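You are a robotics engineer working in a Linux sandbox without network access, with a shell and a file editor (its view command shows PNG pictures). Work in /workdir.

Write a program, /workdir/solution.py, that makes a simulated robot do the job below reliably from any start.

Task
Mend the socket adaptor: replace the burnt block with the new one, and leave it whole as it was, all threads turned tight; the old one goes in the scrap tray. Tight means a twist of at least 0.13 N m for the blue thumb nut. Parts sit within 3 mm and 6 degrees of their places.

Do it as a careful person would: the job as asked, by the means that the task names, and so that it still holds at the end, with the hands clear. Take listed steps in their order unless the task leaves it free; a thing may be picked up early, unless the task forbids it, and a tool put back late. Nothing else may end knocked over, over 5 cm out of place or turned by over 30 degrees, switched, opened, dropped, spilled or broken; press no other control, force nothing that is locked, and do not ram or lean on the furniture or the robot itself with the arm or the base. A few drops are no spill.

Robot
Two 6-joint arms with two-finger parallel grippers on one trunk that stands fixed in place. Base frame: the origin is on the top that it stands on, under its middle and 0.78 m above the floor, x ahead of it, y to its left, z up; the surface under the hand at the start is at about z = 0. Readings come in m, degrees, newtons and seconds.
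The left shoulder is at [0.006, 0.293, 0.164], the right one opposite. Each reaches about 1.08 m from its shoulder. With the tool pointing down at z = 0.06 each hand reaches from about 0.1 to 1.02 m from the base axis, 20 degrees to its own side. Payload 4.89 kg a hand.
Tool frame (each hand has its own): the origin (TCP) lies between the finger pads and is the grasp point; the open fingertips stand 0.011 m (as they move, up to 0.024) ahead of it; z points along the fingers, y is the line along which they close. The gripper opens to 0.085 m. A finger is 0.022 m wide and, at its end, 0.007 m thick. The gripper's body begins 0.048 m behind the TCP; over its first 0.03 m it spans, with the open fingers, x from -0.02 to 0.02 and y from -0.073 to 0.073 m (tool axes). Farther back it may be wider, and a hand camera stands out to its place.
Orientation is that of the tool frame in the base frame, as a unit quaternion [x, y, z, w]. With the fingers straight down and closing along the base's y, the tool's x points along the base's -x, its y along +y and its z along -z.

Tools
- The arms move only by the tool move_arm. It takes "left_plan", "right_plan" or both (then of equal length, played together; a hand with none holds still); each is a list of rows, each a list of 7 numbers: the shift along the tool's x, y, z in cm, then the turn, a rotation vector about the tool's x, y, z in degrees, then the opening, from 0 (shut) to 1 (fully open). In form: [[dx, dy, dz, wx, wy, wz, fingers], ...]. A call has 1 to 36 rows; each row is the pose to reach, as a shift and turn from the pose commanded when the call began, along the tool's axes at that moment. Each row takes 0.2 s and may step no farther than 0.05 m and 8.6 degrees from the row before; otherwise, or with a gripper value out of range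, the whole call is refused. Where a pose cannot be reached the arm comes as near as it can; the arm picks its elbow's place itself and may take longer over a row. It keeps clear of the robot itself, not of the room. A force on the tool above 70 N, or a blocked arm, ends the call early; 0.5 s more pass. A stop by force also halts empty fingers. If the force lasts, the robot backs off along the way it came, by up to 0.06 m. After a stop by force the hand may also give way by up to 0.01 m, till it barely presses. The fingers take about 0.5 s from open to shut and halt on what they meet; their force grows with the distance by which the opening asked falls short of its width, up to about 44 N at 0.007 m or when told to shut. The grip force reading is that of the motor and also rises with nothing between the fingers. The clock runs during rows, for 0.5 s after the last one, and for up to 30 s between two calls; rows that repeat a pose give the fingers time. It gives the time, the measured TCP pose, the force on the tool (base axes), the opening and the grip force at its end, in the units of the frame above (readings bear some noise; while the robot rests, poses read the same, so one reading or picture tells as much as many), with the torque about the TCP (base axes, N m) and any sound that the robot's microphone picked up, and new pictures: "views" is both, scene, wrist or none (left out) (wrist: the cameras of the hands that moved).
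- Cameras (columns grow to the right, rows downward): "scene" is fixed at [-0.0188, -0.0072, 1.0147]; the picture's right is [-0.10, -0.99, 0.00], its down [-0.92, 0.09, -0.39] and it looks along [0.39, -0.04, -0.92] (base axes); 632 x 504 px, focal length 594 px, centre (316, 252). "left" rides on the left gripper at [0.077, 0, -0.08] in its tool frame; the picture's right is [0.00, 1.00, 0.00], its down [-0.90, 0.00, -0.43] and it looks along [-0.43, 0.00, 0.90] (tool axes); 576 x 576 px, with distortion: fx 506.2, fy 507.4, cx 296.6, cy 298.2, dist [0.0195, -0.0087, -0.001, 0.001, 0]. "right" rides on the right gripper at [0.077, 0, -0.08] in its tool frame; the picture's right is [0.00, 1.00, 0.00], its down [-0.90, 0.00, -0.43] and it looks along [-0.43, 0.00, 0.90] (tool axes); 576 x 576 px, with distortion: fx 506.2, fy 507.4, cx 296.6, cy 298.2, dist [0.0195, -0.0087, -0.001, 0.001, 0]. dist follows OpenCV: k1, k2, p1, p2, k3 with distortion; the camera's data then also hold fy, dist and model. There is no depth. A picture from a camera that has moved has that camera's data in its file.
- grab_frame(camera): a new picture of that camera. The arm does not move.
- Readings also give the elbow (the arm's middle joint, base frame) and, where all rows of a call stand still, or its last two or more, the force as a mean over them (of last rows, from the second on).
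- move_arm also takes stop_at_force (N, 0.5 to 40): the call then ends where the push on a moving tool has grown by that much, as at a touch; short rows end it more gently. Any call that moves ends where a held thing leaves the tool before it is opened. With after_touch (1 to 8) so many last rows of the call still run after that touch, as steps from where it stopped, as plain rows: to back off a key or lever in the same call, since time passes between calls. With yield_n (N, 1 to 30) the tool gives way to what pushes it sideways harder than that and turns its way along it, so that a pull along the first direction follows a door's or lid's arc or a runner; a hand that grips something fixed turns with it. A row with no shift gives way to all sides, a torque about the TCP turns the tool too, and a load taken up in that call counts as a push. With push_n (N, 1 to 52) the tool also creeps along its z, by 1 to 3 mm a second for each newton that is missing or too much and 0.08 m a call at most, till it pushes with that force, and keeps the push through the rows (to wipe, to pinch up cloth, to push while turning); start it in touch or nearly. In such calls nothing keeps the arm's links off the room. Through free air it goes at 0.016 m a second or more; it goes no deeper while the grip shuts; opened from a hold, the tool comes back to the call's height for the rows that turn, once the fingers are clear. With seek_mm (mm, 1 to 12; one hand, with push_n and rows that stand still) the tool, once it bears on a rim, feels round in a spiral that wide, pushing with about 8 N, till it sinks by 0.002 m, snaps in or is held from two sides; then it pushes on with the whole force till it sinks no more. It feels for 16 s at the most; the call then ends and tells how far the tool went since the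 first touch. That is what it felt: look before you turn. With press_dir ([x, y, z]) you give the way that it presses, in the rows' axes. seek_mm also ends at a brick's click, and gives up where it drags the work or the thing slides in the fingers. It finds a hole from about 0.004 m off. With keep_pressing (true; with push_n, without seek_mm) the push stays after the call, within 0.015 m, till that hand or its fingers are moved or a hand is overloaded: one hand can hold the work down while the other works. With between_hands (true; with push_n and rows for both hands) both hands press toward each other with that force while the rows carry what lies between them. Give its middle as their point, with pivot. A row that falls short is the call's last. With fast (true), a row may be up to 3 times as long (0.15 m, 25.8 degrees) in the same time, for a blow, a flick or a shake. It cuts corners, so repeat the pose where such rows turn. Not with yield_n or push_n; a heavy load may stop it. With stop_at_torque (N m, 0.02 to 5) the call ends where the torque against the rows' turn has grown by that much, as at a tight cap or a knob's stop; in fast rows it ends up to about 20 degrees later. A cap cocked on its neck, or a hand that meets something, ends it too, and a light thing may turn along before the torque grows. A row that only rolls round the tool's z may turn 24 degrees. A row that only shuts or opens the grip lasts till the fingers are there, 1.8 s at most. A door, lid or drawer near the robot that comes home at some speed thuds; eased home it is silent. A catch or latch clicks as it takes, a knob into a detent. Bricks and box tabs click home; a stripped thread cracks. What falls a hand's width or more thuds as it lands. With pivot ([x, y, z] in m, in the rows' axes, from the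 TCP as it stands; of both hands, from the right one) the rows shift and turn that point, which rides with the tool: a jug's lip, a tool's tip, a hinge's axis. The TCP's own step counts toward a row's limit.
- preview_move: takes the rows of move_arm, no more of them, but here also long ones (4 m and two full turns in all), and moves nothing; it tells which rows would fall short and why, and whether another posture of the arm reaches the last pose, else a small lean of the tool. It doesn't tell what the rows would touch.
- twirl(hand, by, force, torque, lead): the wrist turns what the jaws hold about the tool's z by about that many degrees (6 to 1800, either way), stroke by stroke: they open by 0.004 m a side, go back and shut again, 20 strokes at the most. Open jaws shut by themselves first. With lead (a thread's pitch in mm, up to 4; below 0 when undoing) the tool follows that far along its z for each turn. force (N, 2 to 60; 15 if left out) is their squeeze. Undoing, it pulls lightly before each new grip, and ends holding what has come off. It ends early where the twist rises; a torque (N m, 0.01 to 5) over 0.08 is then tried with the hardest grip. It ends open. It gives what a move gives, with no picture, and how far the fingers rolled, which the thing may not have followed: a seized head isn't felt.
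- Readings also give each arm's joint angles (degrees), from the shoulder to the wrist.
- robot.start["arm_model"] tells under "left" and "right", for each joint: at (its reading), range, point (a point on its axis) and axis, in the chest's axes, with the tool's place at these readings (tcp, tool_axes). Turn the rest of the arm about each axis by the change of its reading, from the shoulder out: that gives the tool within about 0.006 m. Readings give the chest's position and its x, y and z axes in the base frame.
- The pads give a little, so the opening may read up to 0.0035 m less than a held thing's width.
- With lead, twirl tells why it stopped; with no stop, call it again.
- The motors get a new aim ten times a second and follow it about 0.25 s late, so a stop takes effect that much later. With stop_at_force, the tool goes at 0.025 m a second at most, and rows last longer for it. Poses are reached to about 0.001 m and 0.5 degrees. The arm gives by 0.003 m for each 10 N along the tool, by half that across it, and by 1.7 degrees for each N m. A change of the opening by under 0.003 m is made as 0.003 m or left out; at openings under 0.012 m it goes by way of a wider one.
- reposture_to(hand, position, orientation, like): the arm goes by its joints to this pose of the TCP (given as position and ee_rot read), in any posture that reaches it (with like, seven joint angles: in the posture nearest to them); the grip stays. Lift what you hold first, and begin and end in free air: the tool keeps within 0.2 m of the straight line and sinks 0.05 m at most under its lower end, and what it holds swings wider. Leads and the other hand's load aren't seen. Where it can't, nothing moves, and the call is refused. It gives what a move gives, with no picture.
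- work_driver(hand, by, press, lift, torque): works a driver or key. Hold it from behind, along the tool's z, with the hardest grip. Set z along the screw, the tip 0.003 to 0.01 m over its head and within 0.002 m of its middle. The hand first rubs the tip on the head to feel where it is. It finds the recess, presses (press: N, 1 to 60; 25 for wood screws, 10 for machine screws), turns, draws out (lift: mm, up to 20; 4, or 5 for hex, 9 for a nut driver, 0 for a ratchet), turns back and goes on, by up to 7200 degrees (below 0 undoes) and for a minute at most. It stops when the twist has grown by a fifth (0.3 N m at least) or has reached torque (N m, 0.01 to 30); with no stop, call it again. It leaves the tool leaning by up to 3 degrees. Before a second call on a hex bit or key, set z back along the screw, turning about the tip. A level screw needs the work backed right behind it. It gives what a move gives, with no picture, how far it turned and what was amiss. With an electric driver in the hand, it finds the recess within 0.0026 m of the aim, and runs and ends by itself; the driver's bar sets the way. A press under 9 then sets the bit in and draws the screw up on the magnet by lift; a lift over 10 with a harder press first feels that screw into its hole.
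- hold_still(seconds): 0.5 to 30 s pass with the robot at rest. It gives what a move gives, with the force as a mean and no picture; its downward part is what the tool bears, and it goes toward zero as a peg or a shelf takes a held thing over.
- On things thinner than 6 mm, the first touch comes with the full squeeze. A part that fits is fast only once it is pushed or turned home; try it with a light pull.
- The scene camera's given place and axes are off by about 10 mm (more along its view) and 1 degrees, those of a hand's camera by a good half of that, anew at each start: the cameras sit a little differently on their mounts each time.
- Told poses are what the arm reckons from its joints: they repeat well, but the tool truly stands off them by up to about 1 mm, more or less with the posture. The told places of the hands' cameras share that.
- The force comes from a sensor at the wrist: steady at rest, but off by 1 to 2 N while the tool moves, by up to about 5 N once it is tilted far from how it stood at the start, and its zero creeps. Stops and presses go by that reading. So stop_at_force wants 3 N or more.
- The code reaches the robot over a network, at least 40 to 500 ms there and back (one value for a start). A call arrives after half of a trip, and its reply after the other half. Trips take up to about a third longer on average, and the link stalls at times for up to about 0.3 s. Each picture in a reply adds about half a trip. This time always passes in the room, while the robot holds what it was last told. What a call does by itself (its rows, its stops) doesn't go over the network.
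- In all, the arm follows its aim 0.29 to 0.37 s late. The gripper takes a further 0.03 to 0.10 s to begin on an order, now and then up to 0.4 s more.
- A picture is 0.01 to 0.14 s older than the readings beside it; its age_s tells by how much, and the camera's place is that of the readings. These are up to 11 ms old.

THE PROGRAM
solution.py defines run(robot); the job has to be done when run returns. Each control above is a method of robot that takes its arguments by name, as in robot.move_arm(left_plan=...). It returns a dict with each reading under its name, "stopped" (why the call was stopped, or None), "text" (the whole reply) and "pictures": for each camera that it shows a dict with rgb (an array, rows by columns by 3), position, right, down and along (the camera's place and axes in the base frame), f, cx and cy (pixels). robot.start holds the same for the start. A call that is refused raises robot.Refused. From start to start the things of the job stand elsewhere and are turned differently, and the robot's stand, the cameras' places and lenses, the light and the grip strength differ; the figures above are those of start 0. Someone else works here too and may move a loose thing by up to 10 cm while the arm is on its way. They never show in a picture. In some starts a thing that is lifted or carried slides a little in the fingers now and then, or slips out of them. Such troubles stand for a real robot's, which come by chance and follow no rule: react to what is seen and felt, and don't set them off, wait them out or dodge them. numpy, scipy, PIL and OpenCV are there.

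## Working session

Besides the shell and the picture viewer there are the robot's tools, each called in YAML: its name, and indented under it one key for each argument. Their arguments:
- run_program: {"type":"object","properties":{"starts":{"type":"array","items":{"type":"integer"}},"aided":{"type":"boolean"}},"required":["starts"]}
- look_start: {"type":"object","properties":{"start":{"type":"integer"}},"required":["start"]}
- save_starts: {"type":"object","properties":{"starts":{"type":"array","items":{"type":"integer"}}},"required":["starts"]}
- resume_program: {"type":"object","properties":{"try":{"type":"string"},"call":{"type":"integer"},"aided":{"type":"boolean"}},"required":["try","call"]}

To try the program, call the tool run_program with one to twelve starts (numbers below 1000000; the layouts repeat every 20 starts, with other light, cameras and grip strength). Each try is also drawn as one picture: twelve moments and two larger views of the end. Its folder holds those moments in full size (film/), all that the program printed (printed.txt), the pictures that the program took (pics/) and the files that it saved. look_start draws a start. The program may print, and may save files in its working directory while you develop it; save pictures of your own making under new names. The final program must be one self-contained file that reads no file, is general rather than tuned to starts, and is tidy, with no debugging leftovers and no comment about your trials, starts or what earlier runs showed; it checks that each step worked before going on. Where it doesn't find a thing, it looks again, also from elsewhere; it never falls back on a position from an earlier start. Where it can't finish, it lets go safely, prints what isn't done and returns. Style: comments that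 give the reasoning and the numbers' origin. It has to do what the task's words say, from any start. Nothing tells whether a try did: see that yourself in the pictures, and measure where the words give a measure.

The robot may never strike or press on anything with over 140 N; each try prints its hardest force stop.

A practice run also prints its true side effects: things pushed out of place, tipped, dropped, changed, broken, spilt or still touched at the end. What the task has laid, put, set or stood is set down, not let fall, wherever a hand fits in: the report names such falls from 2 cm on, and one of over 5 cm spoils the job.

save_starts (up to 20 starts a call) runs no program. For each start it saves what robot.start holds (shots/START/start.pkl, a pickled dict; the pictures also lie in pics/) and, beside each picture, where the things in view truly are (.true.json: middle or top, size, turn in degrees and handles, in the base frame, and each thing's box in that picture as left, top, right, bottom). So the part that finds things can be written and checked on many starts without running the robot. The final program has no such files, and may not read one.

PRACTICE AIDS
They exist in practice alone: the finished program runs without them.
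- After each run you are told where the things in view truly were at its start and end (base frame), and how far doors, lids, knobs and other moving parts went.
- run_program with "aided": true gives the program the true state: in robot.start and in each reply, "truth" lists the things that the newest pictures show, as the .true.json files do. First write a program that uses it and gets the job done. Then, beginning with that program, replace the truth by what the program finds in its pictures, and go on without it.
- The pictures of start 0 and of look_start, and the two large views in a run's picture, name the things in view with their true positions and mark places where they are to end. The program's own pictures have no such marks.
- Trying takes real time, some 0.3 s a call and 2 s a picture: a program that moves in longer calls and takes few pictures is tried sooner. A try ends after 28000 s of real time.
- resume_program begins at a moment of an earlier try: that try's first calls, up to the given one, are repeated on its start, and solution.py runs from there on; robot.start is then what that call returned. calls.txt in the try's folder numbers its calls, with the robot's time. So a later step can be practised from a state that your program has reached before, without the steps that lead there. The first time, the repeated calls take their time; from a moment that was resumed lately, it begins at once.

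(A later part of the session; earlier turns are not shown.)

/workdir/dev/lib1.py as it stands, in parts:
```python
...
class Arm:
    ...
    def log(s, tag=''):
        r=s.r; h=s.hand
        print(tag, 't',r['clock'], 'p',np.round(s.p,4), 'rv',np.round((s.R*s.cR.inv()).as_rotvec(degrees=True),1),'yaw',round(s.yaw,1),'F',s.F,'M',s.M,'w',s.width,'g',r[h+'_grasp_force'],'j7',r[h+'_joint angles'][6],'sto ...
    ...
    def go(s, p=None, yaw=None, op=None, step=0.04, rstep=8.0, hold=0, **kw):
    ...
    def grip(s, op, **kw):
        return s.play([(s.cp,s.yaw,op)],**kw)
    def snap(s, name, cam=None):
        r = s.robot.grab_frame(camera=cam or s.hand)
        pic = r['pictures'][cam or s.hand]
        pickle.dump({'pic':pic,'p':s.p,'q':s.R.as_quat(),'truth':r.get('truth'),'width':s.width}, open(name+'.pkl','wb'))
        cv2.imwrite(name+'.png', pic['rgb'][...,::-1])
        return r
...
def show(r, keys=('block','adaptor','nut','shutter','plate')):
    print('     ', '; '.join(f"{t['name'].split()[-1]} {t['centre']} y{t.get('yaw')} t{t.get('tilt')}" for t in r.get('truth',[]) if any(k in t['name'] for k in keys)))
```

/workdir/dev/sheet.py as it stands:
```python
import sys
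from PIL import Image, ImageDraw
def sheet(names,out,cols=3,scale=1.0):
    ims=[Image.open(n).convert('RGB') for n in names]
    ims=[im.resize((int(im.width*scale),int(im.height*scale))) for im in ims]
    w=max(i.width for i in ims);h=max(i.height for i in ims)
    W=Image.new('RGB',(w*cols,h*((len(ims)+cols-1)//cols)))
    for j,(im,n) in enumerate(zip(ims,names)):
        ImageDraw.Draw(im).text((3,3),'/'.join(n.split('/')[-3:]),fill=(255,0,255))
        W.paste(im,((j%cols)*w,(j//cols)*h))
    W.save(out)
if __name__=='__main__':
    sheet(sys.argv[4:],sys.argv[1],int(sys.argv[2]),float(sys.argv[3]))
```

```bash
cd /workdir; R=runs/007_start1; cat $R/printed.txt | cut -c1-300;  python3 dev/sheet.py /tmp/s0.png 3 1 $R/m1.png $R/m2.png $R/m6.png $R/m7.png $R/m9.png $R/m11.png;  python3 dev/sheet.py /tmp/s1.png 3 1 $R/m5.png $R/m14.png $R/m15.png $R/m16.png $R/m17.png $R/m18.png
```

```text
start t 226.4 p [0.3354 0.039  0.1495] rv [0. 0. 0.] yaw -0.2 F [-0.4 -0.4  0.3] M [ 0.05 -0.08  0.02] w 0.0765 g 0.0 j7 44.8 stop None 
 t 231.1 p [0.3346 0.0405 0.0976] rv [ 0.1  0.1 -0. ] yaw 90.0 F [-0.2 -0.2  0.6] M [ 0.03 -0.02  0.  ] w 0.0464 g 0.0 j7 -45.4 stop None 
grip t 232.4 p [0.3346 0.0405 0.0975] rv [ 0.1  0.1 -0. ] yaw 90.0 F [-0.3 -0.1  0.3] M [ 0.03 -0.04  0.01] w 0.032 g 44.3 j7 -45.4 stop None 
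lift t 234.4 p [0.3346 0.0406 0.1012] rv [ 0.1  0.1 -0. ] yaw 90.0 F [-0.3 -0.4 -0.2] M [ 0.07 -0.06 -0.02] w 0.032 g 44.7 j7 -45.4 stop None 
lift t 236.4 p [0.3344 0.0405 0.1052] rv [ 0.1  0.1 -0. ] yaw 90.0 F [-0.2 -0.2 -0.4] M [ 0.02 -0.04  0.  ] w 0.032 g 45.4 j7 -45.3 stop None 
lift t 238.4 p [0.3345 0.0405 0.1095] rv [ 0.1  0.1 -0. ] yaw 90.0 F [-0.4 -0.1 -0.5] M [ 0.   -0.07  0.01] w 0.032 g 44.7 j7 -45.3 stop None 
lift t 240.9 p [0.3343 0.0405 0.1591] rv [ 0.1  0.1 -0. ] yaw 90.0 F [-0.5 -0.3 -0.6] M [ 0.04 -0.06  0.01] w 0.032 g 44.3 j7 -45.3 stop None 
      block [0.315, -0.145, 0.02] y-90.0 t0; plate [0.334, 0.039, 0.141] y-90.0 t0; cover [0.229, 0.041, 0.026] y-90.0 t0; nut [0.42, 0.08, 0.015] y-69.0 t0; nut [0.419, -0.001, 0.015] y-67.0 t0; block [0.335, 0.04, 0.064] y-89.0 t0; base [0.334, 0.04, 0.06] y-90.0 t0
 t 242.9 p [ 0.2399 -0.11    0.1603] rv [ 0.1  0.1 -0. ] yaw 90.0 F [-0.3  0.1 -0.4] M [-0.02 -0.04  0.02] w 0.032 g 44.9 j7 -52.1 stop None 
 t 244.3 p [ 0.2398 -0.1092  0.041 ] rv [ 0.1  0.1 -0. ] yaw 90.0 F [-0.1 -0.3  0. ] M [ 0.04 -0.02  0.02] w 0.032 g 44.3 j7 -52.1 stop None 
down t 246.4 p [ 0.2397 -0.1096  0.0321] rv [0. 0. 0.] yaw 90.0 F [-0.5 -0.2  0.4] M [ 0.02 -0.12  0.01] w 0.032 g 44.6 j7 -52.1 stop stopped in row 7 (right hand): the force on the tool changed by as much as was asked; the commanded pose now lies on the row's line, as far along as the tool got 
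 t 247.3 p [ 0.2397 -0.1096  0.0321] rv [0.1 0.1 0. ] yaw 90.0 F [-0.4 -0.1 -0.1] M [-0.01 -0.09  0.01] w 0.0474 g 0.1 j7 -52.1 stop None 
      block [0.315, -0.145, 0.02] y-90.0 t0; plate [0.24, -0.111, 0.013] y-90.0 t0; cover [0.229, 0.041, 0.026] y-90.0 t0; nut [0.42, 0.08, 0.015] y-69.0 t0; base [0.334, 0.04, 0.06] y-90.0 t0
 t 248.8 p [ 0.2399 -0.1106  0.1502] rv [ 0.2 -0.   0. ] yaw 90.0 F [-0.3 -0.3 -0.2] M [ 0.04 -0.05  0.  ] w 0.0474 g 0.0 j7 -52.2 stop None 
      block [0.315, -0.145, 0.02] y-90.0 t0; cover [0.229, 0.041, 0.026] y-90.0 t0; nut [0.42, 0.08, 0.015] y-69.0 t0; nut [0.419, -0.001, 0.015] y-67.0 t0; block [0.335, 0.04, 0.064] y-89.0 t0; base [0.334, 0.04, 0.06] y-90.0 t0
[{'name': 'burnt block', 'centre': [0.335, 0.04, 0.064], 'size': [0.074, 0.022, 0.022], 'yaw': -89.0, 'tilt': 0, 'foot_top_z': [0.053, 0.075]}]
 t 258.9 p [0.3349 0.0401 0.0881] rv [ 0.1  0.1 -0.1] yaw 90.0 F [-0.5 -0.2  0.5] M [ 0.03 -0.07  0.01] w 0.0358 g 0.1 j7 -45.3 stop None 
grip t 260.1 p [0.335  0.04   0.0882] rv [ 0.1  0.1 -0.1] yaw 90.0 F [-0.5 -0.5  0.6] M [ 0.08 -0.07  0.02] w 0.0221 g 44.6 j7 -45.4 stop None 
lift t 262.2 p [0.3347 0.0399 0.0916] rv [ 0.1  0.1 -0.1] yaw 90.0 F [-0.6  0.  -0.4] M [ 0.01 -0.07 -0.01] w 0.0221 g 44.8 j7 -45.3 stop None 
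      block [0.315, -0.145, 0.02] y-90.0 t0; cover [0.229, 0.041, 0.026] y-90.0 t0; nut [0.42, 0.08, 0.015] y-69.0 t0; nut [0.419, -0.001, 0.015] y-67.0 t0; block [0.335, 0.04, 0.067] y-90.0 t0; base [0.334, 0.04, 0.06] y-90.0 t0
lift t 264.3 p [0.3345 0.0399 0.0956] rv [ 0.1  0.1 -0.1] yaw 90.0 F [-0.6 -0.4 -0.6] M [ 0.07 -0.07 -0.01] w 0.0221 g 44.9 j7 -45.3 stop None 
      block [0.315, -0.145, 0.02] y-90.0 t0; cover [0.229, 0.041, 0.026] y-90.0 t0; nut [0.42, 0.08, 0.015] y-69.0 t0; nut [0.419, -0.001, 0.015] y-67.0 t0; block [0.335, 0.04, 0.071] y-90.0 t0; base [0.334, 0.04, 0.06] y-90.0 t0
lift t 266.4 p [0.3348 0.0399 0.0996] rv [ 0.1  0.1 -0.1] yaw 90.0 F [-0.5 -0.3 -0.9] M [ 0.05 -0.08  0.  ] w 0.0221 g 44.9 j7 -45.3 stop None 
      block [0.315, -0.145, 0.02] y-90.0 t0; cover [0.229, 0.041, 0.026] y-90.0 t0; nut [0.42, 0.08, 0.015] y-69.0 t0; nut [0.419, -0.001, 0.015] y-67.0 t0; block [0.335, 0.04, 0.075] y-90.0 t0; base [0.334, 0.04, 0.06] y-90.0 t0
lift t 268.5 p [0.3356 0.0404 0.1037] rv [ 0.1  0.1 -0.1] yaw 90.0 F [-0.6  0.  -0.5] M [-0.01 -0.07  0.01] w 0.0221 g 44.8 j7 -45.4 stop None 
      block [0.315, -0.145, 0.02] y-90.0 t0; cover [0.229, 0.041, 0.026] y-90.0 t0; nut [0.42, 0.08, 0.015] y-69.0 t0; nut [0.419, -0.001, 0.015] y-67.0 t0; block [0.336, 0.04, 0.079] y-90.0 t0; base [0.334, 0.04, 0.06] y-90.0 t0
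lift t 270.6 p [0.335  0.0399 0.1079] rv [ 0.1  0.1 -0.1] yaw 90.0 F [-0.3 -0.3 -0.9] M [ 0.05 -0.04  0.  ] w 0.0221 g 44.1 j7 -45.4 stop None 
      block [0.315, -0.145, 0.02] y-90.0 t0; cover [0.229, 0.041, 0.026] y-90.0 t0; nut [0.42, 0.08, 0.015] y-69.0 t0; nut [0.419, -0.001, 0.015] y-67.0 t0; block [0.335, 0.04, 0.084] y-90.0 t0; base [0.334, 0.04, 0.06] y-90.0 t0
lift t 273.2 p [0.3349 0.0398 0.158 ] rv [ 0.1  0.1 -0.1] yaw 90.0 F [-0.5 -0.2 -0.7] M [ 0.02 -0.06 -0.01] w 0.0221 g 44.0 j7 -45.4 stop None 
      block [0.315, -0.145, 0.02] y-90.0 t0; cover [0.229, 0.041, 0.026] y-90.0 t0; nut [0.42, 0.08, 0.015] y-69.0 t0; nut [0.419, -0.001, 0.015] y-67.0 t0; block [0.335, 0.04, 0.134] y-90.0 t0; base [0.334, 0.04, 0.06] y-90.0 t0
 t 275.3 p [ 0.42   -0.1453  0.1601] rv [ 0.1  0.1 -0.1] yaw 90.0 F [-1.   0.  -0.6] M [-0.02 -0.13  0.01] w 0.0221 g 43.8 j7 -69.9 stop None 
 t 276.8 p [ 0.4197 -0.145   0.0547] rv [ 0.1  0.1 -0.1] yaw 90.0 F [-0.2  0.  -0.4] M [ 0.   -0.02  0.02] w 0.0221 g 45.4 j7 -69.9 stop None 
down t 278.6 p [ 0.4201 -0.1451  0.0482] rv [0. 0. 0.] yaw 89.9 F [-0.2 -0.1  0.5] M [ 0.03 -0.07  0.  ] w 0.0221 g 44.9 j7 -69.9 stop stopped in row 6 (right hand): the force on the tool changed by as much as was asked; the commanded pose now lies on the row's line, as far along as the tool got 
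 t 279.5 p [ 0.42   -0.1451  0.0481] rv [0.1 0.1 0. ] yaw 89.9 F [-0.5 -0.1  0.3] M [ 0.01 -0.06  0.  ] w 0.0355 g 0.1 j7 -69.9 stop None 
      block [0.315, -0.145, 0.02] y-90.0 t0; cover [0.229, 0.041, 0.026] y-90.0 t0; nut [0.42, 0.08, 0.015] y-69.0 t0; block [0.42, -0.145, 0.024] y-90.0 t0; base [0.334, 0.04, 0.06] y-90.0 t0
 t 281.0 p [ 0.4199 -0.1447  0.1596] rv [ 0.1 -0.1  0. ] yaw 89.9 F [-0.4 -0.2 -0.4] M [ 0.03 -0.05 -0.01] w 0.0355 g 0.1 j7 -69.8 stop None 
      block [0.315, -0.145, 0.02] y-90.0 t0; cover [0.229, 0.041, 0.026] y-90.0 t0; nut [0.42, 0.08, 0.015] y-69.0 t0; nut [0.419, -0.001, 0.015] y-67.0 t0; base [0.334, 0.04, 0.06] y-90.0 t0
      block [0.315, -0.145, 0.02] y-90.0 t0; plate [0.24, -0.111, 0.013] y-90.0 t0; cover [0.229, 0.041, 0.026] y-90.0 t0; nut [0.42, 0.08, 0.015] y-69.0 t0; nut [0.419, -0.001, 0.015] y-67.0 t0; block [0.42, -0.145, 0.024] y-90.0 t0; base [0.334, 0.04, 0.06] y-90.0 t0
      block [0.315, -0.145, 0.02] y-90.0 t0; cover [0.229, 0.041, 0.026] y-90.0 t0; nut [0.42, 0.08, 0.015] y-69.0 t0; base [0.334, 0.04, 0.06] y-90.0 t0
      block [0.315, -0.145, 0.02] y-90.0 t0; plate [0.24, -0.111, 0.013] y-90.0 t0; cover [0.229, 0.041, 0.026] y-90.0 t0; nut [0.42, 0.08, 0.015] y-69.0 t0; nut [0.419, -0.001, 0.015] y-67.0 t0; base [0.334, 0.04, 0.06] y-90.0 t0
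```

View /tmp/s0.png

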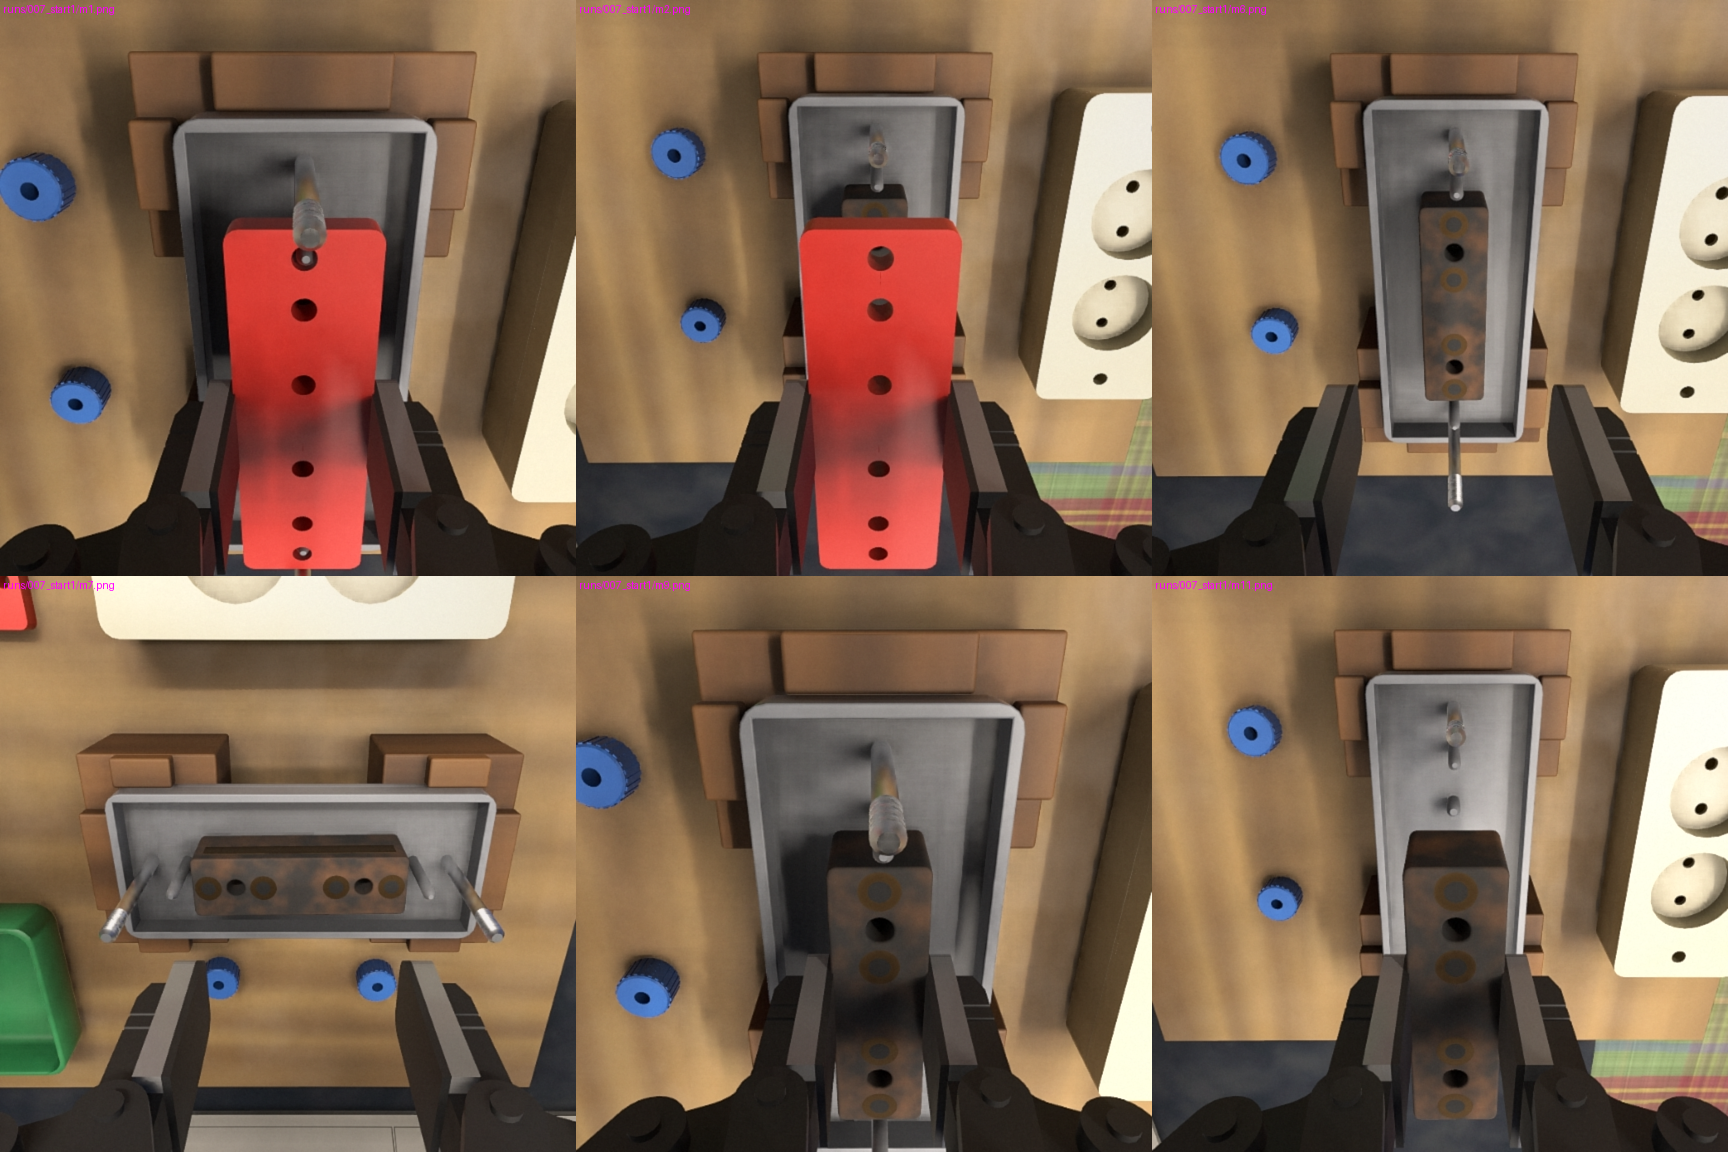

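View /tmp/s1.png

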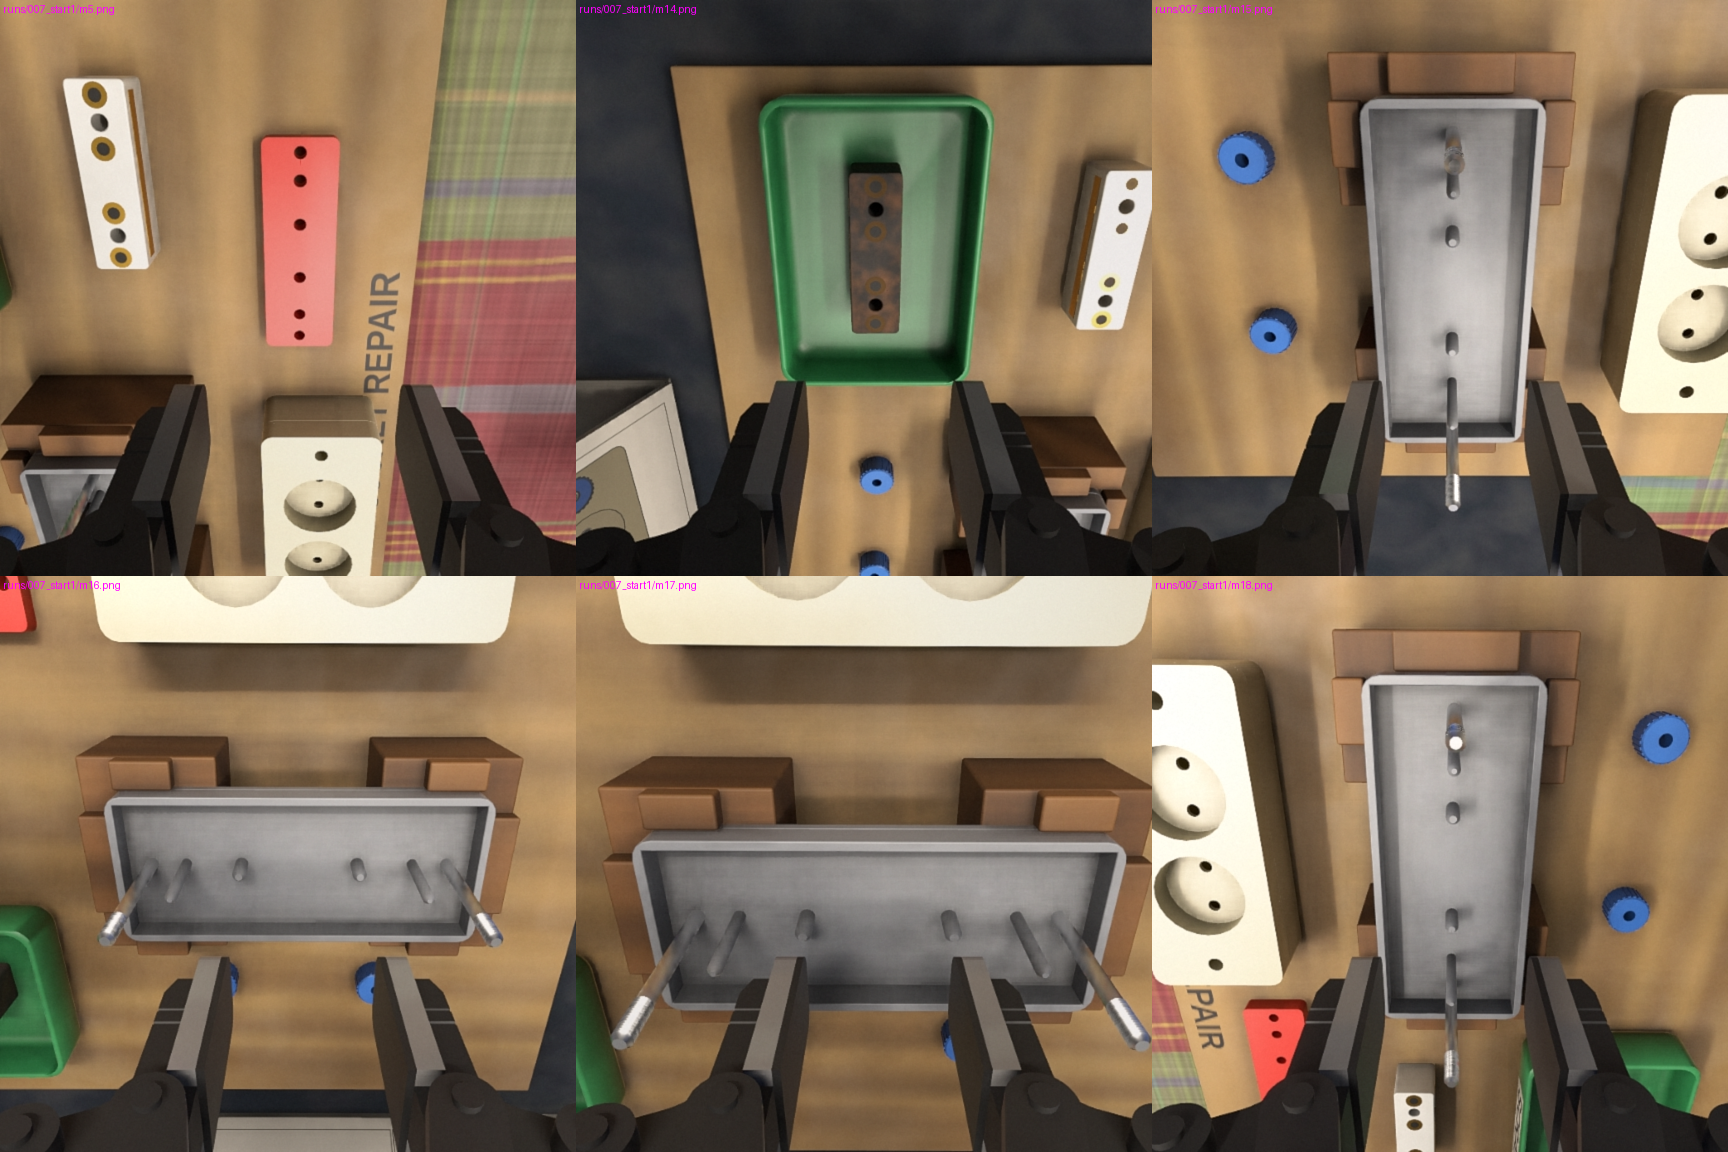

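```bash
cd /workdir && tail -3 runs/007_start1/calls.txt && cat > dev/e7.py <<'EOF'
def probe(A,c,zhi,zlo,offs,tag,key):
    for dx,dy,dyaw in offs:
        A.go([c[0]+dx/1000,c[1]+dy/1000,zhi],90+dyaw,hold=2)
        p0=A.p.copy()
        A.go([c[0]+dx/1000,c[1]+dy/1000,zlo],stop_at_force=5,step=0.003)
        print(tag,(dx,dy,dyaw),'from',np.round(p0,4),'to',np.round(A.p,4),'F',A.F,'M',A.M,'stop',bool(A.r['stopped']))
        show(A.r,key) if 'truth' in A.r else None
        A.go([A.cp[0],A.cp[1],zhi],step=0.01)
def run(robot):
    A = Arm(robot,'right'); A.log('start')
    A.go([0.315,-0.145,0.15],90,op=0.42)
    A.go([0.315,-0.145,0.044],hold=2); A.log()
    A.grip(0.0); A.log('grip'); A.snap('k0')
    A.go([0.315,-0.145,0.16]); A.go([0.3345,0.04,0.16]); A.snap('k1')
    offs=[(0,0,0),(1,0,0),(2,0,0),(3,0,0),(-2,0,0),(0,1,0),(0,2,0),(0,3,0),(0,-2,0),(0,0,3)]
    probe(A,[0.3345,0.04],0.118,0.085,offs,'block',('new','base'))
    A.go([0.3345,0.04,0.118],90,hold=2); A.go([0.3345,0.04,0.085],stop_at_force=5,step=0.003); A.log('block in')
    A.grip(0.42); show(A.snap('k2'))
    A.go([0.3345,0.04,0.15],op=0.55); A.snap('k3')
    A.go([0.24,-0.1105,0.15]); A.go([0.24,-0.1105,0.0335],hold=2); A.grip(0.0); A.log('grip plate'); A.snap('k4')
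    A.go([0.24,-0.1105,0.16]); A.go([0.3345,0.04,0.16]); show(A.snap('k5'))
    probe(A,[0.3345,0.04],0.112,0.096,offs,'plate',('plate','base'))
    A.go([0.3345,0.04,0.112],90,hold=2); A.go([0.3345,0.04,0.096],stop_at_force=5,step=0.003); A.log('plate in')
    A.grip(0.55); show(A.snap('k6'))
    A.go([0.3345,0.04,0.17],op=0.9); A.snap('k7')
    A.go([0.229,0.041,0.17]); A.go([0.229,0.041,0.045],hold=2); A.grip(0.0); A.log('grip cover'); A.snap('k8')
    A.go([0.229,0.041,0.17]); A.go([0.3345,0.04,0.17]); show(A.snap('k9'))
    probe(A,[0.3345,0.04],0.147,0.095,offs,'cover',('cover','base'))
    A.go([0.3345,0.04,0.147],90,hold=2); A.go([0.3345,0.04,0.095],stop_at_force=5,step=0.003); A.log('cover in')
    A.grip(0.9); show(A.snap('k10'))
    A.go([0.3345,0.04,0.17]); A.snap('k11')
    A.go([0.419,-0.001,0.17],0+180,op=0.36); A.snap('k12')
EOF
cat dev/lib1.py dev/e7.py > solution.py
```

```text
189 288.6 s move_arm
190 291.7 s move_arm
191 291.8 s grab_frame
```

resume_program:
  try: "007_start1"
  call: 190
  aided: true

```text
start 1: the program ran to its end; ended at 494 s after 131 calls; force stops 0; side effects: none; picture: runs/008_start1/film.png
truly, at the start (base frame, m): new block middle [0.315, -0.145, 0.02], turned -90.0 degrees; socket adaptor cover middle [0.335, 0.04, 0.079], turned -90.0 degrees; blue thumb nut middle [0.335, 0.096, 0.102], turned -90.0 degrees; blue thumb nut middle [0.335, -0.016, 0.102], turned -90.0 degrees; scrap tray top [0.42, -0.145, 0.013], turned -90.0 degrees; spray head middle [0.624, -0.415, 0.111], turned 152.0 degrees; leaflet middle [0.63, 0.15, 0.133], turned -90.0 degrees; heat dial middle [0.674, -0.214, 0.101], turned to 0.0 degrees (shut 0.0, open 270.0); red iron middle [0.692, -0.171, 0.129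], turned 150.0 degrees; spray trigger middle [0.657, -0.433, 0.162], turned to -0.0 degrees (shut 0.0, open 20.0); scrap tray middle [0.42, -0.145, 0.023], turned -90.0 degrees; purple spray bottle middle [0.621, -0.414, 0.081], turned 152.0 degrees; socket adaptor base middle [0.335, 0.04, 0.06], turned -90.0 degrees; socket repair board middle [0.345, -0.02, 0.028], turned -90.0 degrees
truly, at the end (base frame, m): new block middle [0.335, 0.04, 0.064], turned -90.0 degrees; red guard plate middle [0.335, 0.041, 0.079], turned -91.0 degrees; socket adaptor cover middle [0.35, 0.142, 0.063], turned -89.0 degrees; blue thumb nut middle [0.42, 0.08, 0.015], turned -69.0 degrees; blue thumb nut middle [0.419, -0.001, 0.015], turned -67.0 degrees; burnt block middle [0.42, -0.145, 0.024], turned -90.0 degrees; scrap tray top [0.42, -0.145, 0.013], turned -90.0 degrees; socket adaptor base middle [0.335, 0.041, 0.06], turned -90.0 degrees; socket repair board middle [0.345, -0.02, 0.028], turned -90.0 degrees; scrap tray middle [0.42, -0.145, 0.023], turned -90.0 degrees; leaflet middle [0.63, 0.15, 0.133], turned -90.0 degrees; heat dial middle [0.674, -0.214, 0.101], turned to 0.0 degrees (shut 0.0, open 270.0); red iron middle [0.692, -0.171, 0.129], turned 150.0 degrees
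truly, parts that move: heat dial turns from 0 (shut) to 270 (open) degrees: 0 at the start, 0 to 0 on the way, 0 at the end; spray trigger turns from 0 (shut) to 20 (open) degrees: -0 at the start, -0 to -0 on the way, -0 at the end; left brass key turns from -60 (shut) to 60 (open) degrees: -60 at the start, -60 to -60 on the way, -60 at the end; right brass key turns from -60 (shut) to 60 (open) degrees: -60 at the start, -60 to -60 on the way, -60 at the end
0.16  0.  ] stop True
      cover [0.346, 0.1, 0.103] y-102.0 t3; base [0.335, 0.041, 0.06] y-90.0 t0
cover (1, 0, 0) from [0.335  0.0398 0.1469] to [0.3357 0.0398 0.122 ] F [-0.8  0.2  1.3] M [-0.01 -0.12 -0.01] stop True
      cover [0.346, 0.101, 0.103] y-101.0 t3; base [0.335, 0.041, 0.06] y-90.0 t0
cover (2, 0, 0) from [0.3355 0.0398 0.1468] to [0.336  0.0398 0.1218] F [-1.2 -0.3  1.1] M [ 0.04 -0.17 -0.01] stop True
      cover [0.346, 0.101, 0.103] y-101.0 t3; base [0.335, 0.041, 0.06] y-90.0 t0
cover (3, 0, 0) from [0.3378 0.0405 0.1466] to [0.3379 0.0405 0.1216] F [-0.9  0.2  1.3] M [-0.03 -0.07 -0.01] stop True
      cover [0.348, 0.101, 0.103] y-101.0 t3; base [0.335, 0.041, 0.06] y-90.0 t0
cover (-2, 0, 0) from [0.3319 0.04   0.1473] to [0.3325 0.0401 0.122 ] F [-0.2  0.   1.6] M [ 0.04 -0.02  0.  ] stop True
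      cover [0.343, 0.101, 0.103] y-101.0 t3; base [0.335, 0.041, 0.06] y-90.0 t0
cover (0, 1, 0) from [0.3343 0.0405 0.1465] to [0.3345 0.0408 0.1219] F [-0.8  0.1  1.7] M [-0.03 -0.12  0.  ] stop True
      cover [0.345, 0.101, 0.103] y-102.0 t3; base [0.335, 0.041, 0.06] y-90.0 t0
cover (0, 2, 0) from [0.3341 0.0413 0.1464] to [0.3342 0.0424 0.1218] F [-0.4  0.1  1.4] M [-0.01 -0.05  0.01] stop True
      cover [0.344, 0.103, 0.103] y-101.0 t3; base [0.335, 0.041, 0.06] y-90.0 t0
cover (0, 3, 0) from [0.334  0.0422 0.147 ] to [0.335  0.0425 0.1217] F [-0.5 -0.4  0.9] M [ 0.02 -0.06 -0.01] stop True
      cover [0.345, 0.103, 0.103] y-101.0 t3; base [0.335, 0.041, 0.06] y-90.0 t0
cover (0, -2, 0) from [0.3341 0.0382 0.1472] to [0.3341 0.0382 0.1217] F [-1.  -0.1  1.3] M [ 0.   -0.14  0.  ] stop True
      cover [0.345, 0.099, 0.103] y-102.0 t3; base [0.335, 0.041, 0.06] y-90.0 t0
cover (0, 0, 3) from [0.3342 0.0404 0.147 ] to [0.3343 0.0405 0.1216] F [-0.7  0.1  1.6] M [-0.01 -0.1   0.02] stop True
      cover [0.341, 0.102, 0.103] y-98.0 t3; base [0.335, 0.041, 0.06] y-90.0 t0
cover in t 487.4 p [0.3348 0.0397 0.1217] rv [0. 0. 0.] yaw 90.0 F [-0.3  0.2  0.8] M [-0.03 -0.03  0.01] w 0.0602 g 43.5 j7 -45.4 stop stopped in row 11 (right hand): the force on the tool changed by as much as was asked; the commanded pose now lies on the row's line, as far along as the tool got 
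      block [0.335, 0.04, 0.064] y-90.0 t0; plate [0.335, 0.041, 0.079] y-91.0 t0; cover [0.35, 0.142, 0.063] y-89.0 t41; nut [0.42, 0.08, 0.015] y-69.0 t0; nut [0.419, -0.001, 0.015] y-67.0 t0; block [0.42, -0.145, 0.024] y-90.0 t0; base [0.335, 0.041, 0.06] y-90.0 t0
```

```bash
cd /workdir; R=runs/008_start1; cat $R/printed.txt | cut -c1-300;  python3 dev/sheet.py /tmp/s0.png 3 1 $R/k0.png $R/k3.png $R/k5.png $R/k7.png $R/k9.png $R/k11.png; tail -2 $R/calls.txt
```

```text
start t 291.7 p [0.3346 0.0397 0.1491] rv [0. 0. 0.] yaw -89.7 F [-0.5 -0.3 -0.3] M [ 0.04 -0.06 -0.01] w 0.0355 g 0.0 j7 134.3 stop None 
 t 298.9 p [ 0.3143 -0.1446  0.0448] rv [-0.  -0.2 -0.3] yaw 90.0 F [-0.6 -0.2  0.3] M [ 0.03 -0.09  0.  ] w 0.0355 g 0.1 j7 -63.3 stop None 
grip t 300.4 p [ 0.3143 -0.1447  0.0449] rv [-0.  -0.2 -0.3] yaw 90.0 F [-0.6 -0.6  0.4] M [ 0.07 -0.12  0.02] w 0.0221 g 44.8 j7 -63.3 stop None 
block (0, 0, 0) from [0.3345 0.0405 0.1185] to [0.335  0.041  0.0889] F [-0.5  0.   1. ] M [ 0.09 -0.08 -0.01] stop True
      block [0.335, 0.04, 0.064] y-90.0 t0; base [0.334, 0.04, 0.06] y-90.0 t0
block (1, 0, 0) from [0.3349 0.0397 0.1181] to [0.335  0.0399 0.0891] F [-0.4  0.   0.5] M [ 0.11 -0.1   0.  ] stop True
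      block [0.335, 0.039, 0.064] y-90.0 t0; base [0.335, 0.04, 0.06] y-90.0 t0
block (2, 0, 0) from [0.3369 0.039  0.1176] to [0.3365 0.0392 0.1009] F [-0.5  0.3  1. ] M [ 0.03 -0.08  0.01] stop True
      block [0.337, 0.039, 0.076] y-90.0 t0; base [0.335, 0.04, 0.06] y-90.0 t0
block (3, 0, 0) from [0.3375 0.04   0.1185] to [0.3377 0.0404 0.101 ] F [-0.7 -0.1  1.2] M [ 0.01 -0.1   0.01] stop True
      block [0.337, 0.04, 0.076] y-90.0 t1; base [0.335, 0.04, 0.06] y-90.0 t0
block (-2, 0, 0) from [0.3322 0.04   0.1181] to [0.3324 0.0402 0.1007] F [-0.4 -0.4  0.7] M [ 0.12 -0.09  0.  ] stop True
      block [0.333, 0.04, 0.076] y-90.0 t0; base [0.335, 0.04, 0.06] y-90.0 t0
block (0, 1, 0) from [0.3342 0.0408 0.1178] to [0.3346 0.0411 0.0891] F [-0.8 -0.6  0.6] M [ 0.03 -0.12  0.  ] stop True
      block [0.335, 0.041, 0.064] y-90.0 t0; base [0.335, 0.04, 0.06] y-90.0 t0
block (0, 2, 0) from [0.3341 0.042  0.1177] to [0.3343 0.0417 0.089 ] F [-0.5 -0.7  0.3] M [ 0.14 -0.13 -0.01] stop True
      block [0.334, 0.041, 0.064] y-90.0 t0; base [0.335, 0.041, 0.06] y-90.0 t0
block (0, 3, 0) from [0.3346 0.043  0.1178] to [0.3349 0.0433 0.1009] F [-0.6 -0.6  1.2] M [ 0.07 -0.06  0.02] stop True
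      block [0.335, 0.043, 0.076] y-90.0 t0; base [0.334, 0.041, 0.06] y-90.0 t0
block (0, -2, 0) from [0.3344 0.0378 0.1183] to [0.3347 0.038  0.1008] F [-0.6 -0.1  1. ] M [ 0.01 -0.1   0.02] stop True
      block [0.334, 0.038, 0.076] y-90.0 t0; base [0.335, 0.041, 0.06] y-90.0 t0
block (0, 0, 3) from [0.3335 0.0398 0.1175] to [0.3342 0.04   0.0996] F [0.4 0.3 1. ] M [ 0.03 -0.1  -0.04] stop True
      block [0.335, 0.04, 0.075] y-87.0 t0; base [0.335, 0.04, 0.06] y-90.0 t0
block in t 360.1 p [0.3343 0.0402 0.0889] rv [0. 0. 0.] yaw 90.3 F [-0.2 -0.2  0.4] M [ 0.09 -0.09  0.  ] w 0.0221 g 44.2 j7 -45.5 stop stopped in row 11 (right hand): the force on the tool changed by as much as was asked; the commanded pose now lies on the row's line, as far along as the tool got 
      block [0.334, 0.04, 0.064] y-90.0 t0; plate [0.24, -0.111, 0.013] y-90.0 t0; cover [0.229, 0.041, 0.026] y-90.0 t0; nut [0.42, 0.08, 0.015] y-69.0 t0; nut [0.419, -0.001, 0.015] y-67.0 t0; block [0.42, -0.145, 0.024] y-90.0 t0; base [0.334, 0.04, 0.06] y-90.0 t0
grip plate t 368.4 p [ 0.2394 -0.1108  0.0344] rv [-0.1  0.1 -0. ] yaw 90.3 F [-1.1 -0.6  1.5] M [-0.02 -0.07 -0.01] w 0.032 g 44.6 j7 -52.4 stop None 
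      block [0.334, 0.04, 0.064] y-90.0 t0; plate [0.335, 0.04, 0.139] y-90.0 t0; cover [0.229, 0.041, 0.026] y-90.0 t0; nut [0.42, 0.08, 0.015] y-69.0 t0; nut [0.419, -0.001, 0.015] y-67.0 t0; block [0.42, -0.145, 0.024] y-90.0 t0; base [0.334, 0.04, 0.06] y-90.0 t0
plate (0, 0, 0) from [0.3343 0.0396 0.1121] to [0.3344 0.0397 0.1001] F [-0.5 -0.2  0.7] M [ 0.01 -0.07 -0.02] stop True
      plate [0.334, 0.04, 0.079] y-90.0 t0; base [0.334, 0.04, 0.06] y-90.0 t0
plate (1, 0, 0) from [0.3352 0.0398 0.1118] to [0.3354 0.0391 0.1003] F [-0.1  0.2  1. ] M [-0.01 -0.03  0.02] stop True
      plate [0.335, 0.039, 0.079] y-90.0 t0; base [0.335, 0.04, 0.06] y-90.0 t0
plate (2, 0, 0) from [0.3364 0.0406 0.1121] to [0.3365 0.0407 0.1003] F [-0.5 -0.5  1.8] M [ 0.05 -0.05 -0.01] stop True
      plate [0.336, 0.041, 0.079] y-90.0 t0; base [0.336, 0.04, 0.06] y-90.0 t0
plate (3, 0, 0) from [0.3372 0.04   0.1118] to [0.3374 0.0403 0.1077] F [-0.4 -0.7  1.3] M [ 0.12 -0.06  0.02] stop True
      plate [0.338, 0.04, 0.087] y-90.0 t1; base [0.336, 0.04, 0.06] y-90.0 t0
plate (-2, 0, 0) from [0.3334 0.0395 0.1112] to [0.3334 0.0397 0.1078] F [-0.3 -0.1  1.1] M [-0.03 -0.04  0.01] stop True
      plate [0.333, 0.04, 0.087] y-90.0 t0; base [0.336, 0.04, 0.06] y-90.0 t0
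plate (0, 1, 0) from [0.334  0.041  0.1117] to [0.3344 0.0414 0.1002] F [-0.2 -0.3  1.4] M [ 0.08 -0.01  0.03] stop True
      plate [0.334, 0.041, 0.079] y-90.0 t0; base [0.335, 0.04, 0.06] y-90.0 t0
plate (0, 2, 0) from [0.3342 0.041  0.1122] to [0.3343 0.0413 0.1003] F [-0.4 -0.4  1. ] M [ 0.05 -0.09  0.  ] stop True
      plate [0.334, 0.041, 0.079] y-90.0 t0; base [0.335, 0.041, 0.06] y-90.0 t0
plate (0, 3, 0) from [0.3343 0.0431 0.1119] to [0.3342 0.0431 0.1078] F [-0.3 -0.1  1.2] M [ 0.02 -0.06  0.  ] stop True
      plate [0.334, 0.043, 0.087] y-90.0 t0; base [0.335, 0.041, 0.06] y-90.0 t0
plate (0, -2, 0) from [0.3344 0.0382 0.1122] to [0.3345 0.0382 0.1077] F [-0.2 -0.1  1. ] M [ 0.01 -0.06  0.02] stop True
      plate [0.334, 0.038, 0.087] y-90.0 t0; base [0.335, 0.041, 0.06] y-90.0 t0
plate (0, 0, 3) from [0.3343 0.0402 0.1117] to [0.3345 0.0401 0.1076] F [-0.5 -0.5  1. ] M [ 0.11 -0.07  0.01] stop True
      plate [0.335, 0.04, 0.087] y-87.0 t0; base [0.335, 0.041, 0.06] y-90.0 t0
plate in t 416.4 p [0.3347 0.0399 0.1004] rv [0. 0. 0.] yaw 90.4 F [-0.4  0.1  1.7] M [-0.07 -0.09  0.01] w 0.032 g 44.3 j7 -45.8 stop stopped in row 6 (right hand): the force on the tool changed by as much as was asked; the commanded pose now lies on the row's line, as far along as the tool got 
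      block [0.335, 0.04, 0.064] y-90.0 t0; plate [0.335, 0.04, 0.079] y-90.0 t0; cover [0.229, 0.041, 0.026] y-90.0 t0; nut [0.42, 0.08, 0.015] y-69.0 t0; nut [0.419, -0.001, 0.015] y-67.0 t0; block [0.42, -0.145, 0.024] y-90.0 t0; base [0.335, 0.041, 0.06] y-90.0 t0
grip cover t 424.6 p [0.2291 0.0417 0.047 ] rv [ 0.1 -0.2 -0.2] yaw 90.4 F [-1.9  0.3  5.6] M [ 0.2  -0.26  0.03] w 0.0605 g 44.7 j7 -36.0 stop None 
      block [0.335, 0.04, 0.064] y-90.0 t0; plate [0.335, 0.04, 0.079] y-90.0 t0; cover [0.346, 0.1, 0.148] y-102.0 t0; nut [0.42, 0.08, 0.015] y-69.0 t0; nut [0.419, -0.001, 0.015] y-67.0 t0; block [0.42, -0.145, 0.024] y-90.0 t0; base [0.335, 0.041, 0.06] y-90.0 t0
cover (0, 0, 0) from [0.3345 0.0399 0.1472] to [0.3346 0.0399 0.1216] F [-0.9 -0.2  1.4] M [ 0.03 -0.16  0.  ] stop True
      cover [0.346, 0.1, 0.103] y-102.0 t3; base [0.335, 0.041, 0.06] y-90.0 t0
cover (1, 0, 0) from [0.335  0.0398 0.1469] to [0.3357 0.0398 0.122 ] F [-0.8  0.2  1.3] M [-0.01 -0.12 -0.01] stop True
      cover [0.346, 0.101, 0.103] y-101.0 t3; base [0.335, 0.041, 0.06] y-90.0 t0
cover (2, 0, 0) from [0.3355 0.0398 0.1468] to [0.336  0.0398 0.1218] F [-1.2 -0.3  1.1] M [ 0.04 -0.17 -0.01] stop True
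      cover [0.346, 0.101, 0.103] y-101.0 t3; base [0.335, 0.041, 0.06] y-90.0 t0
cover (3, 0, 0) from [0.3378 0.0405 0.1466] to [0.3379 0.0405 0.1216] F [-0.9  0.2  1.3] M [-0.03 -0.07 -0.01] stop True
      cover [0.348, 0.101, 0.103] y-101.0 t3; base [0.335, 0.041, 0.06] y-90.0 t0
cover (-2, 0, 0) from [0.3319 0.04   0.1473] to [0.3325 0.0401 0.122 ] F [-0.2  0.   1.6] M [ 0.04 -0.02  0.  ] stop True
      cover [0.343, 0.101, 0.103] y-101.0 t3; base [0.335, 0.041, 0.06] y-90.0 t0
cover (0, 1, 0) from [0.3343 0.0405 0.1465] to [0.3345 0.0408 0.1219] F [-0.8  0.1  1.7] M [-0.03 -0.12  0.  ] stop True
      cover [0.345, 0.101, 0.103] y-102.0 t3; base [0.335, 0.041, 0.06] y-90.0 t0
cover (0, 2, 0) from [0.3341 0.0413 0.1464] to [0.3342 0.0424 0.1218] F [-0.4  0.1  1.4] M [-0.01 -0.05  0.01] stop True
      cover [0.344, 0.103, 0.103] y-101.0 t3; base [0.335, 0.041, 0.06] y-90.0 t0
cover (0, 3, 0) from [0.334  0.0422 0.147 ] to [0.335  0.0425 0.1217] F [-0.5 -0.4  0.9] M [ 0.02 -0.06 -0.01] stop True
      cover [0.345, 0.103, 0.103] y-101.0 t3; base [0.335, 0.041, 0.06] y-90.0 t0
cover (0, -2, 0) from [0.3341 0.0382 0.1472] to [0.3341 0.0382 0.1217] F [-1.  -0.1  1.3] M [ 0.   -0.14  0.  ] stop True
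      cover [0.345, 0.099, 0.103] y-102.0 t3; base [0.335, 0.041, 0.06] y-90.0 t0
cover (0, 0, 3) from [0.3342 0.0404 0.147 ] to [0.3343 0.0405 0.1216] F [-0.7  0.1  1.6] M [-0.01 -0.1   0.02] stop True
      cover [0.341, 0.102, 0.103] y-98.0 t3; base [0.335, 0.041, 0.06] y-90.0 t0
cover in t 487.4 p [0.3348 0.0397 0.1217] rv [0. 0. 0.] yaw 90.0 F [-0.3  0.2  0.8] M [-0.03 -0.03  0.01] w 0.0602 g 43.5 j7 -45.4 stop stopped in row 11 (right hand): the force on the tool changed by as much as was asked; the commanded pose now lies on the row's line, as far along as the tool got 
      block [0.335, 0.04, 0.064] y-90.0 t0; plate [0.335, 0.041, 0.079] y-91.0 t0; cover [0.35, 0.142, 0.063] y-89.0 t41; nut [0.42, 0.08, 0.015] y-69.0 t0; nut [0.419, -0.001, 0.015] y-67.0 t0; block [0.42, -0.145, 0.024] y-90.0 t0; base [0.335, 0.041, 0.06] y-90.0 t0
320 493.6 s move_arm
321 493.6 s grab_frame
```

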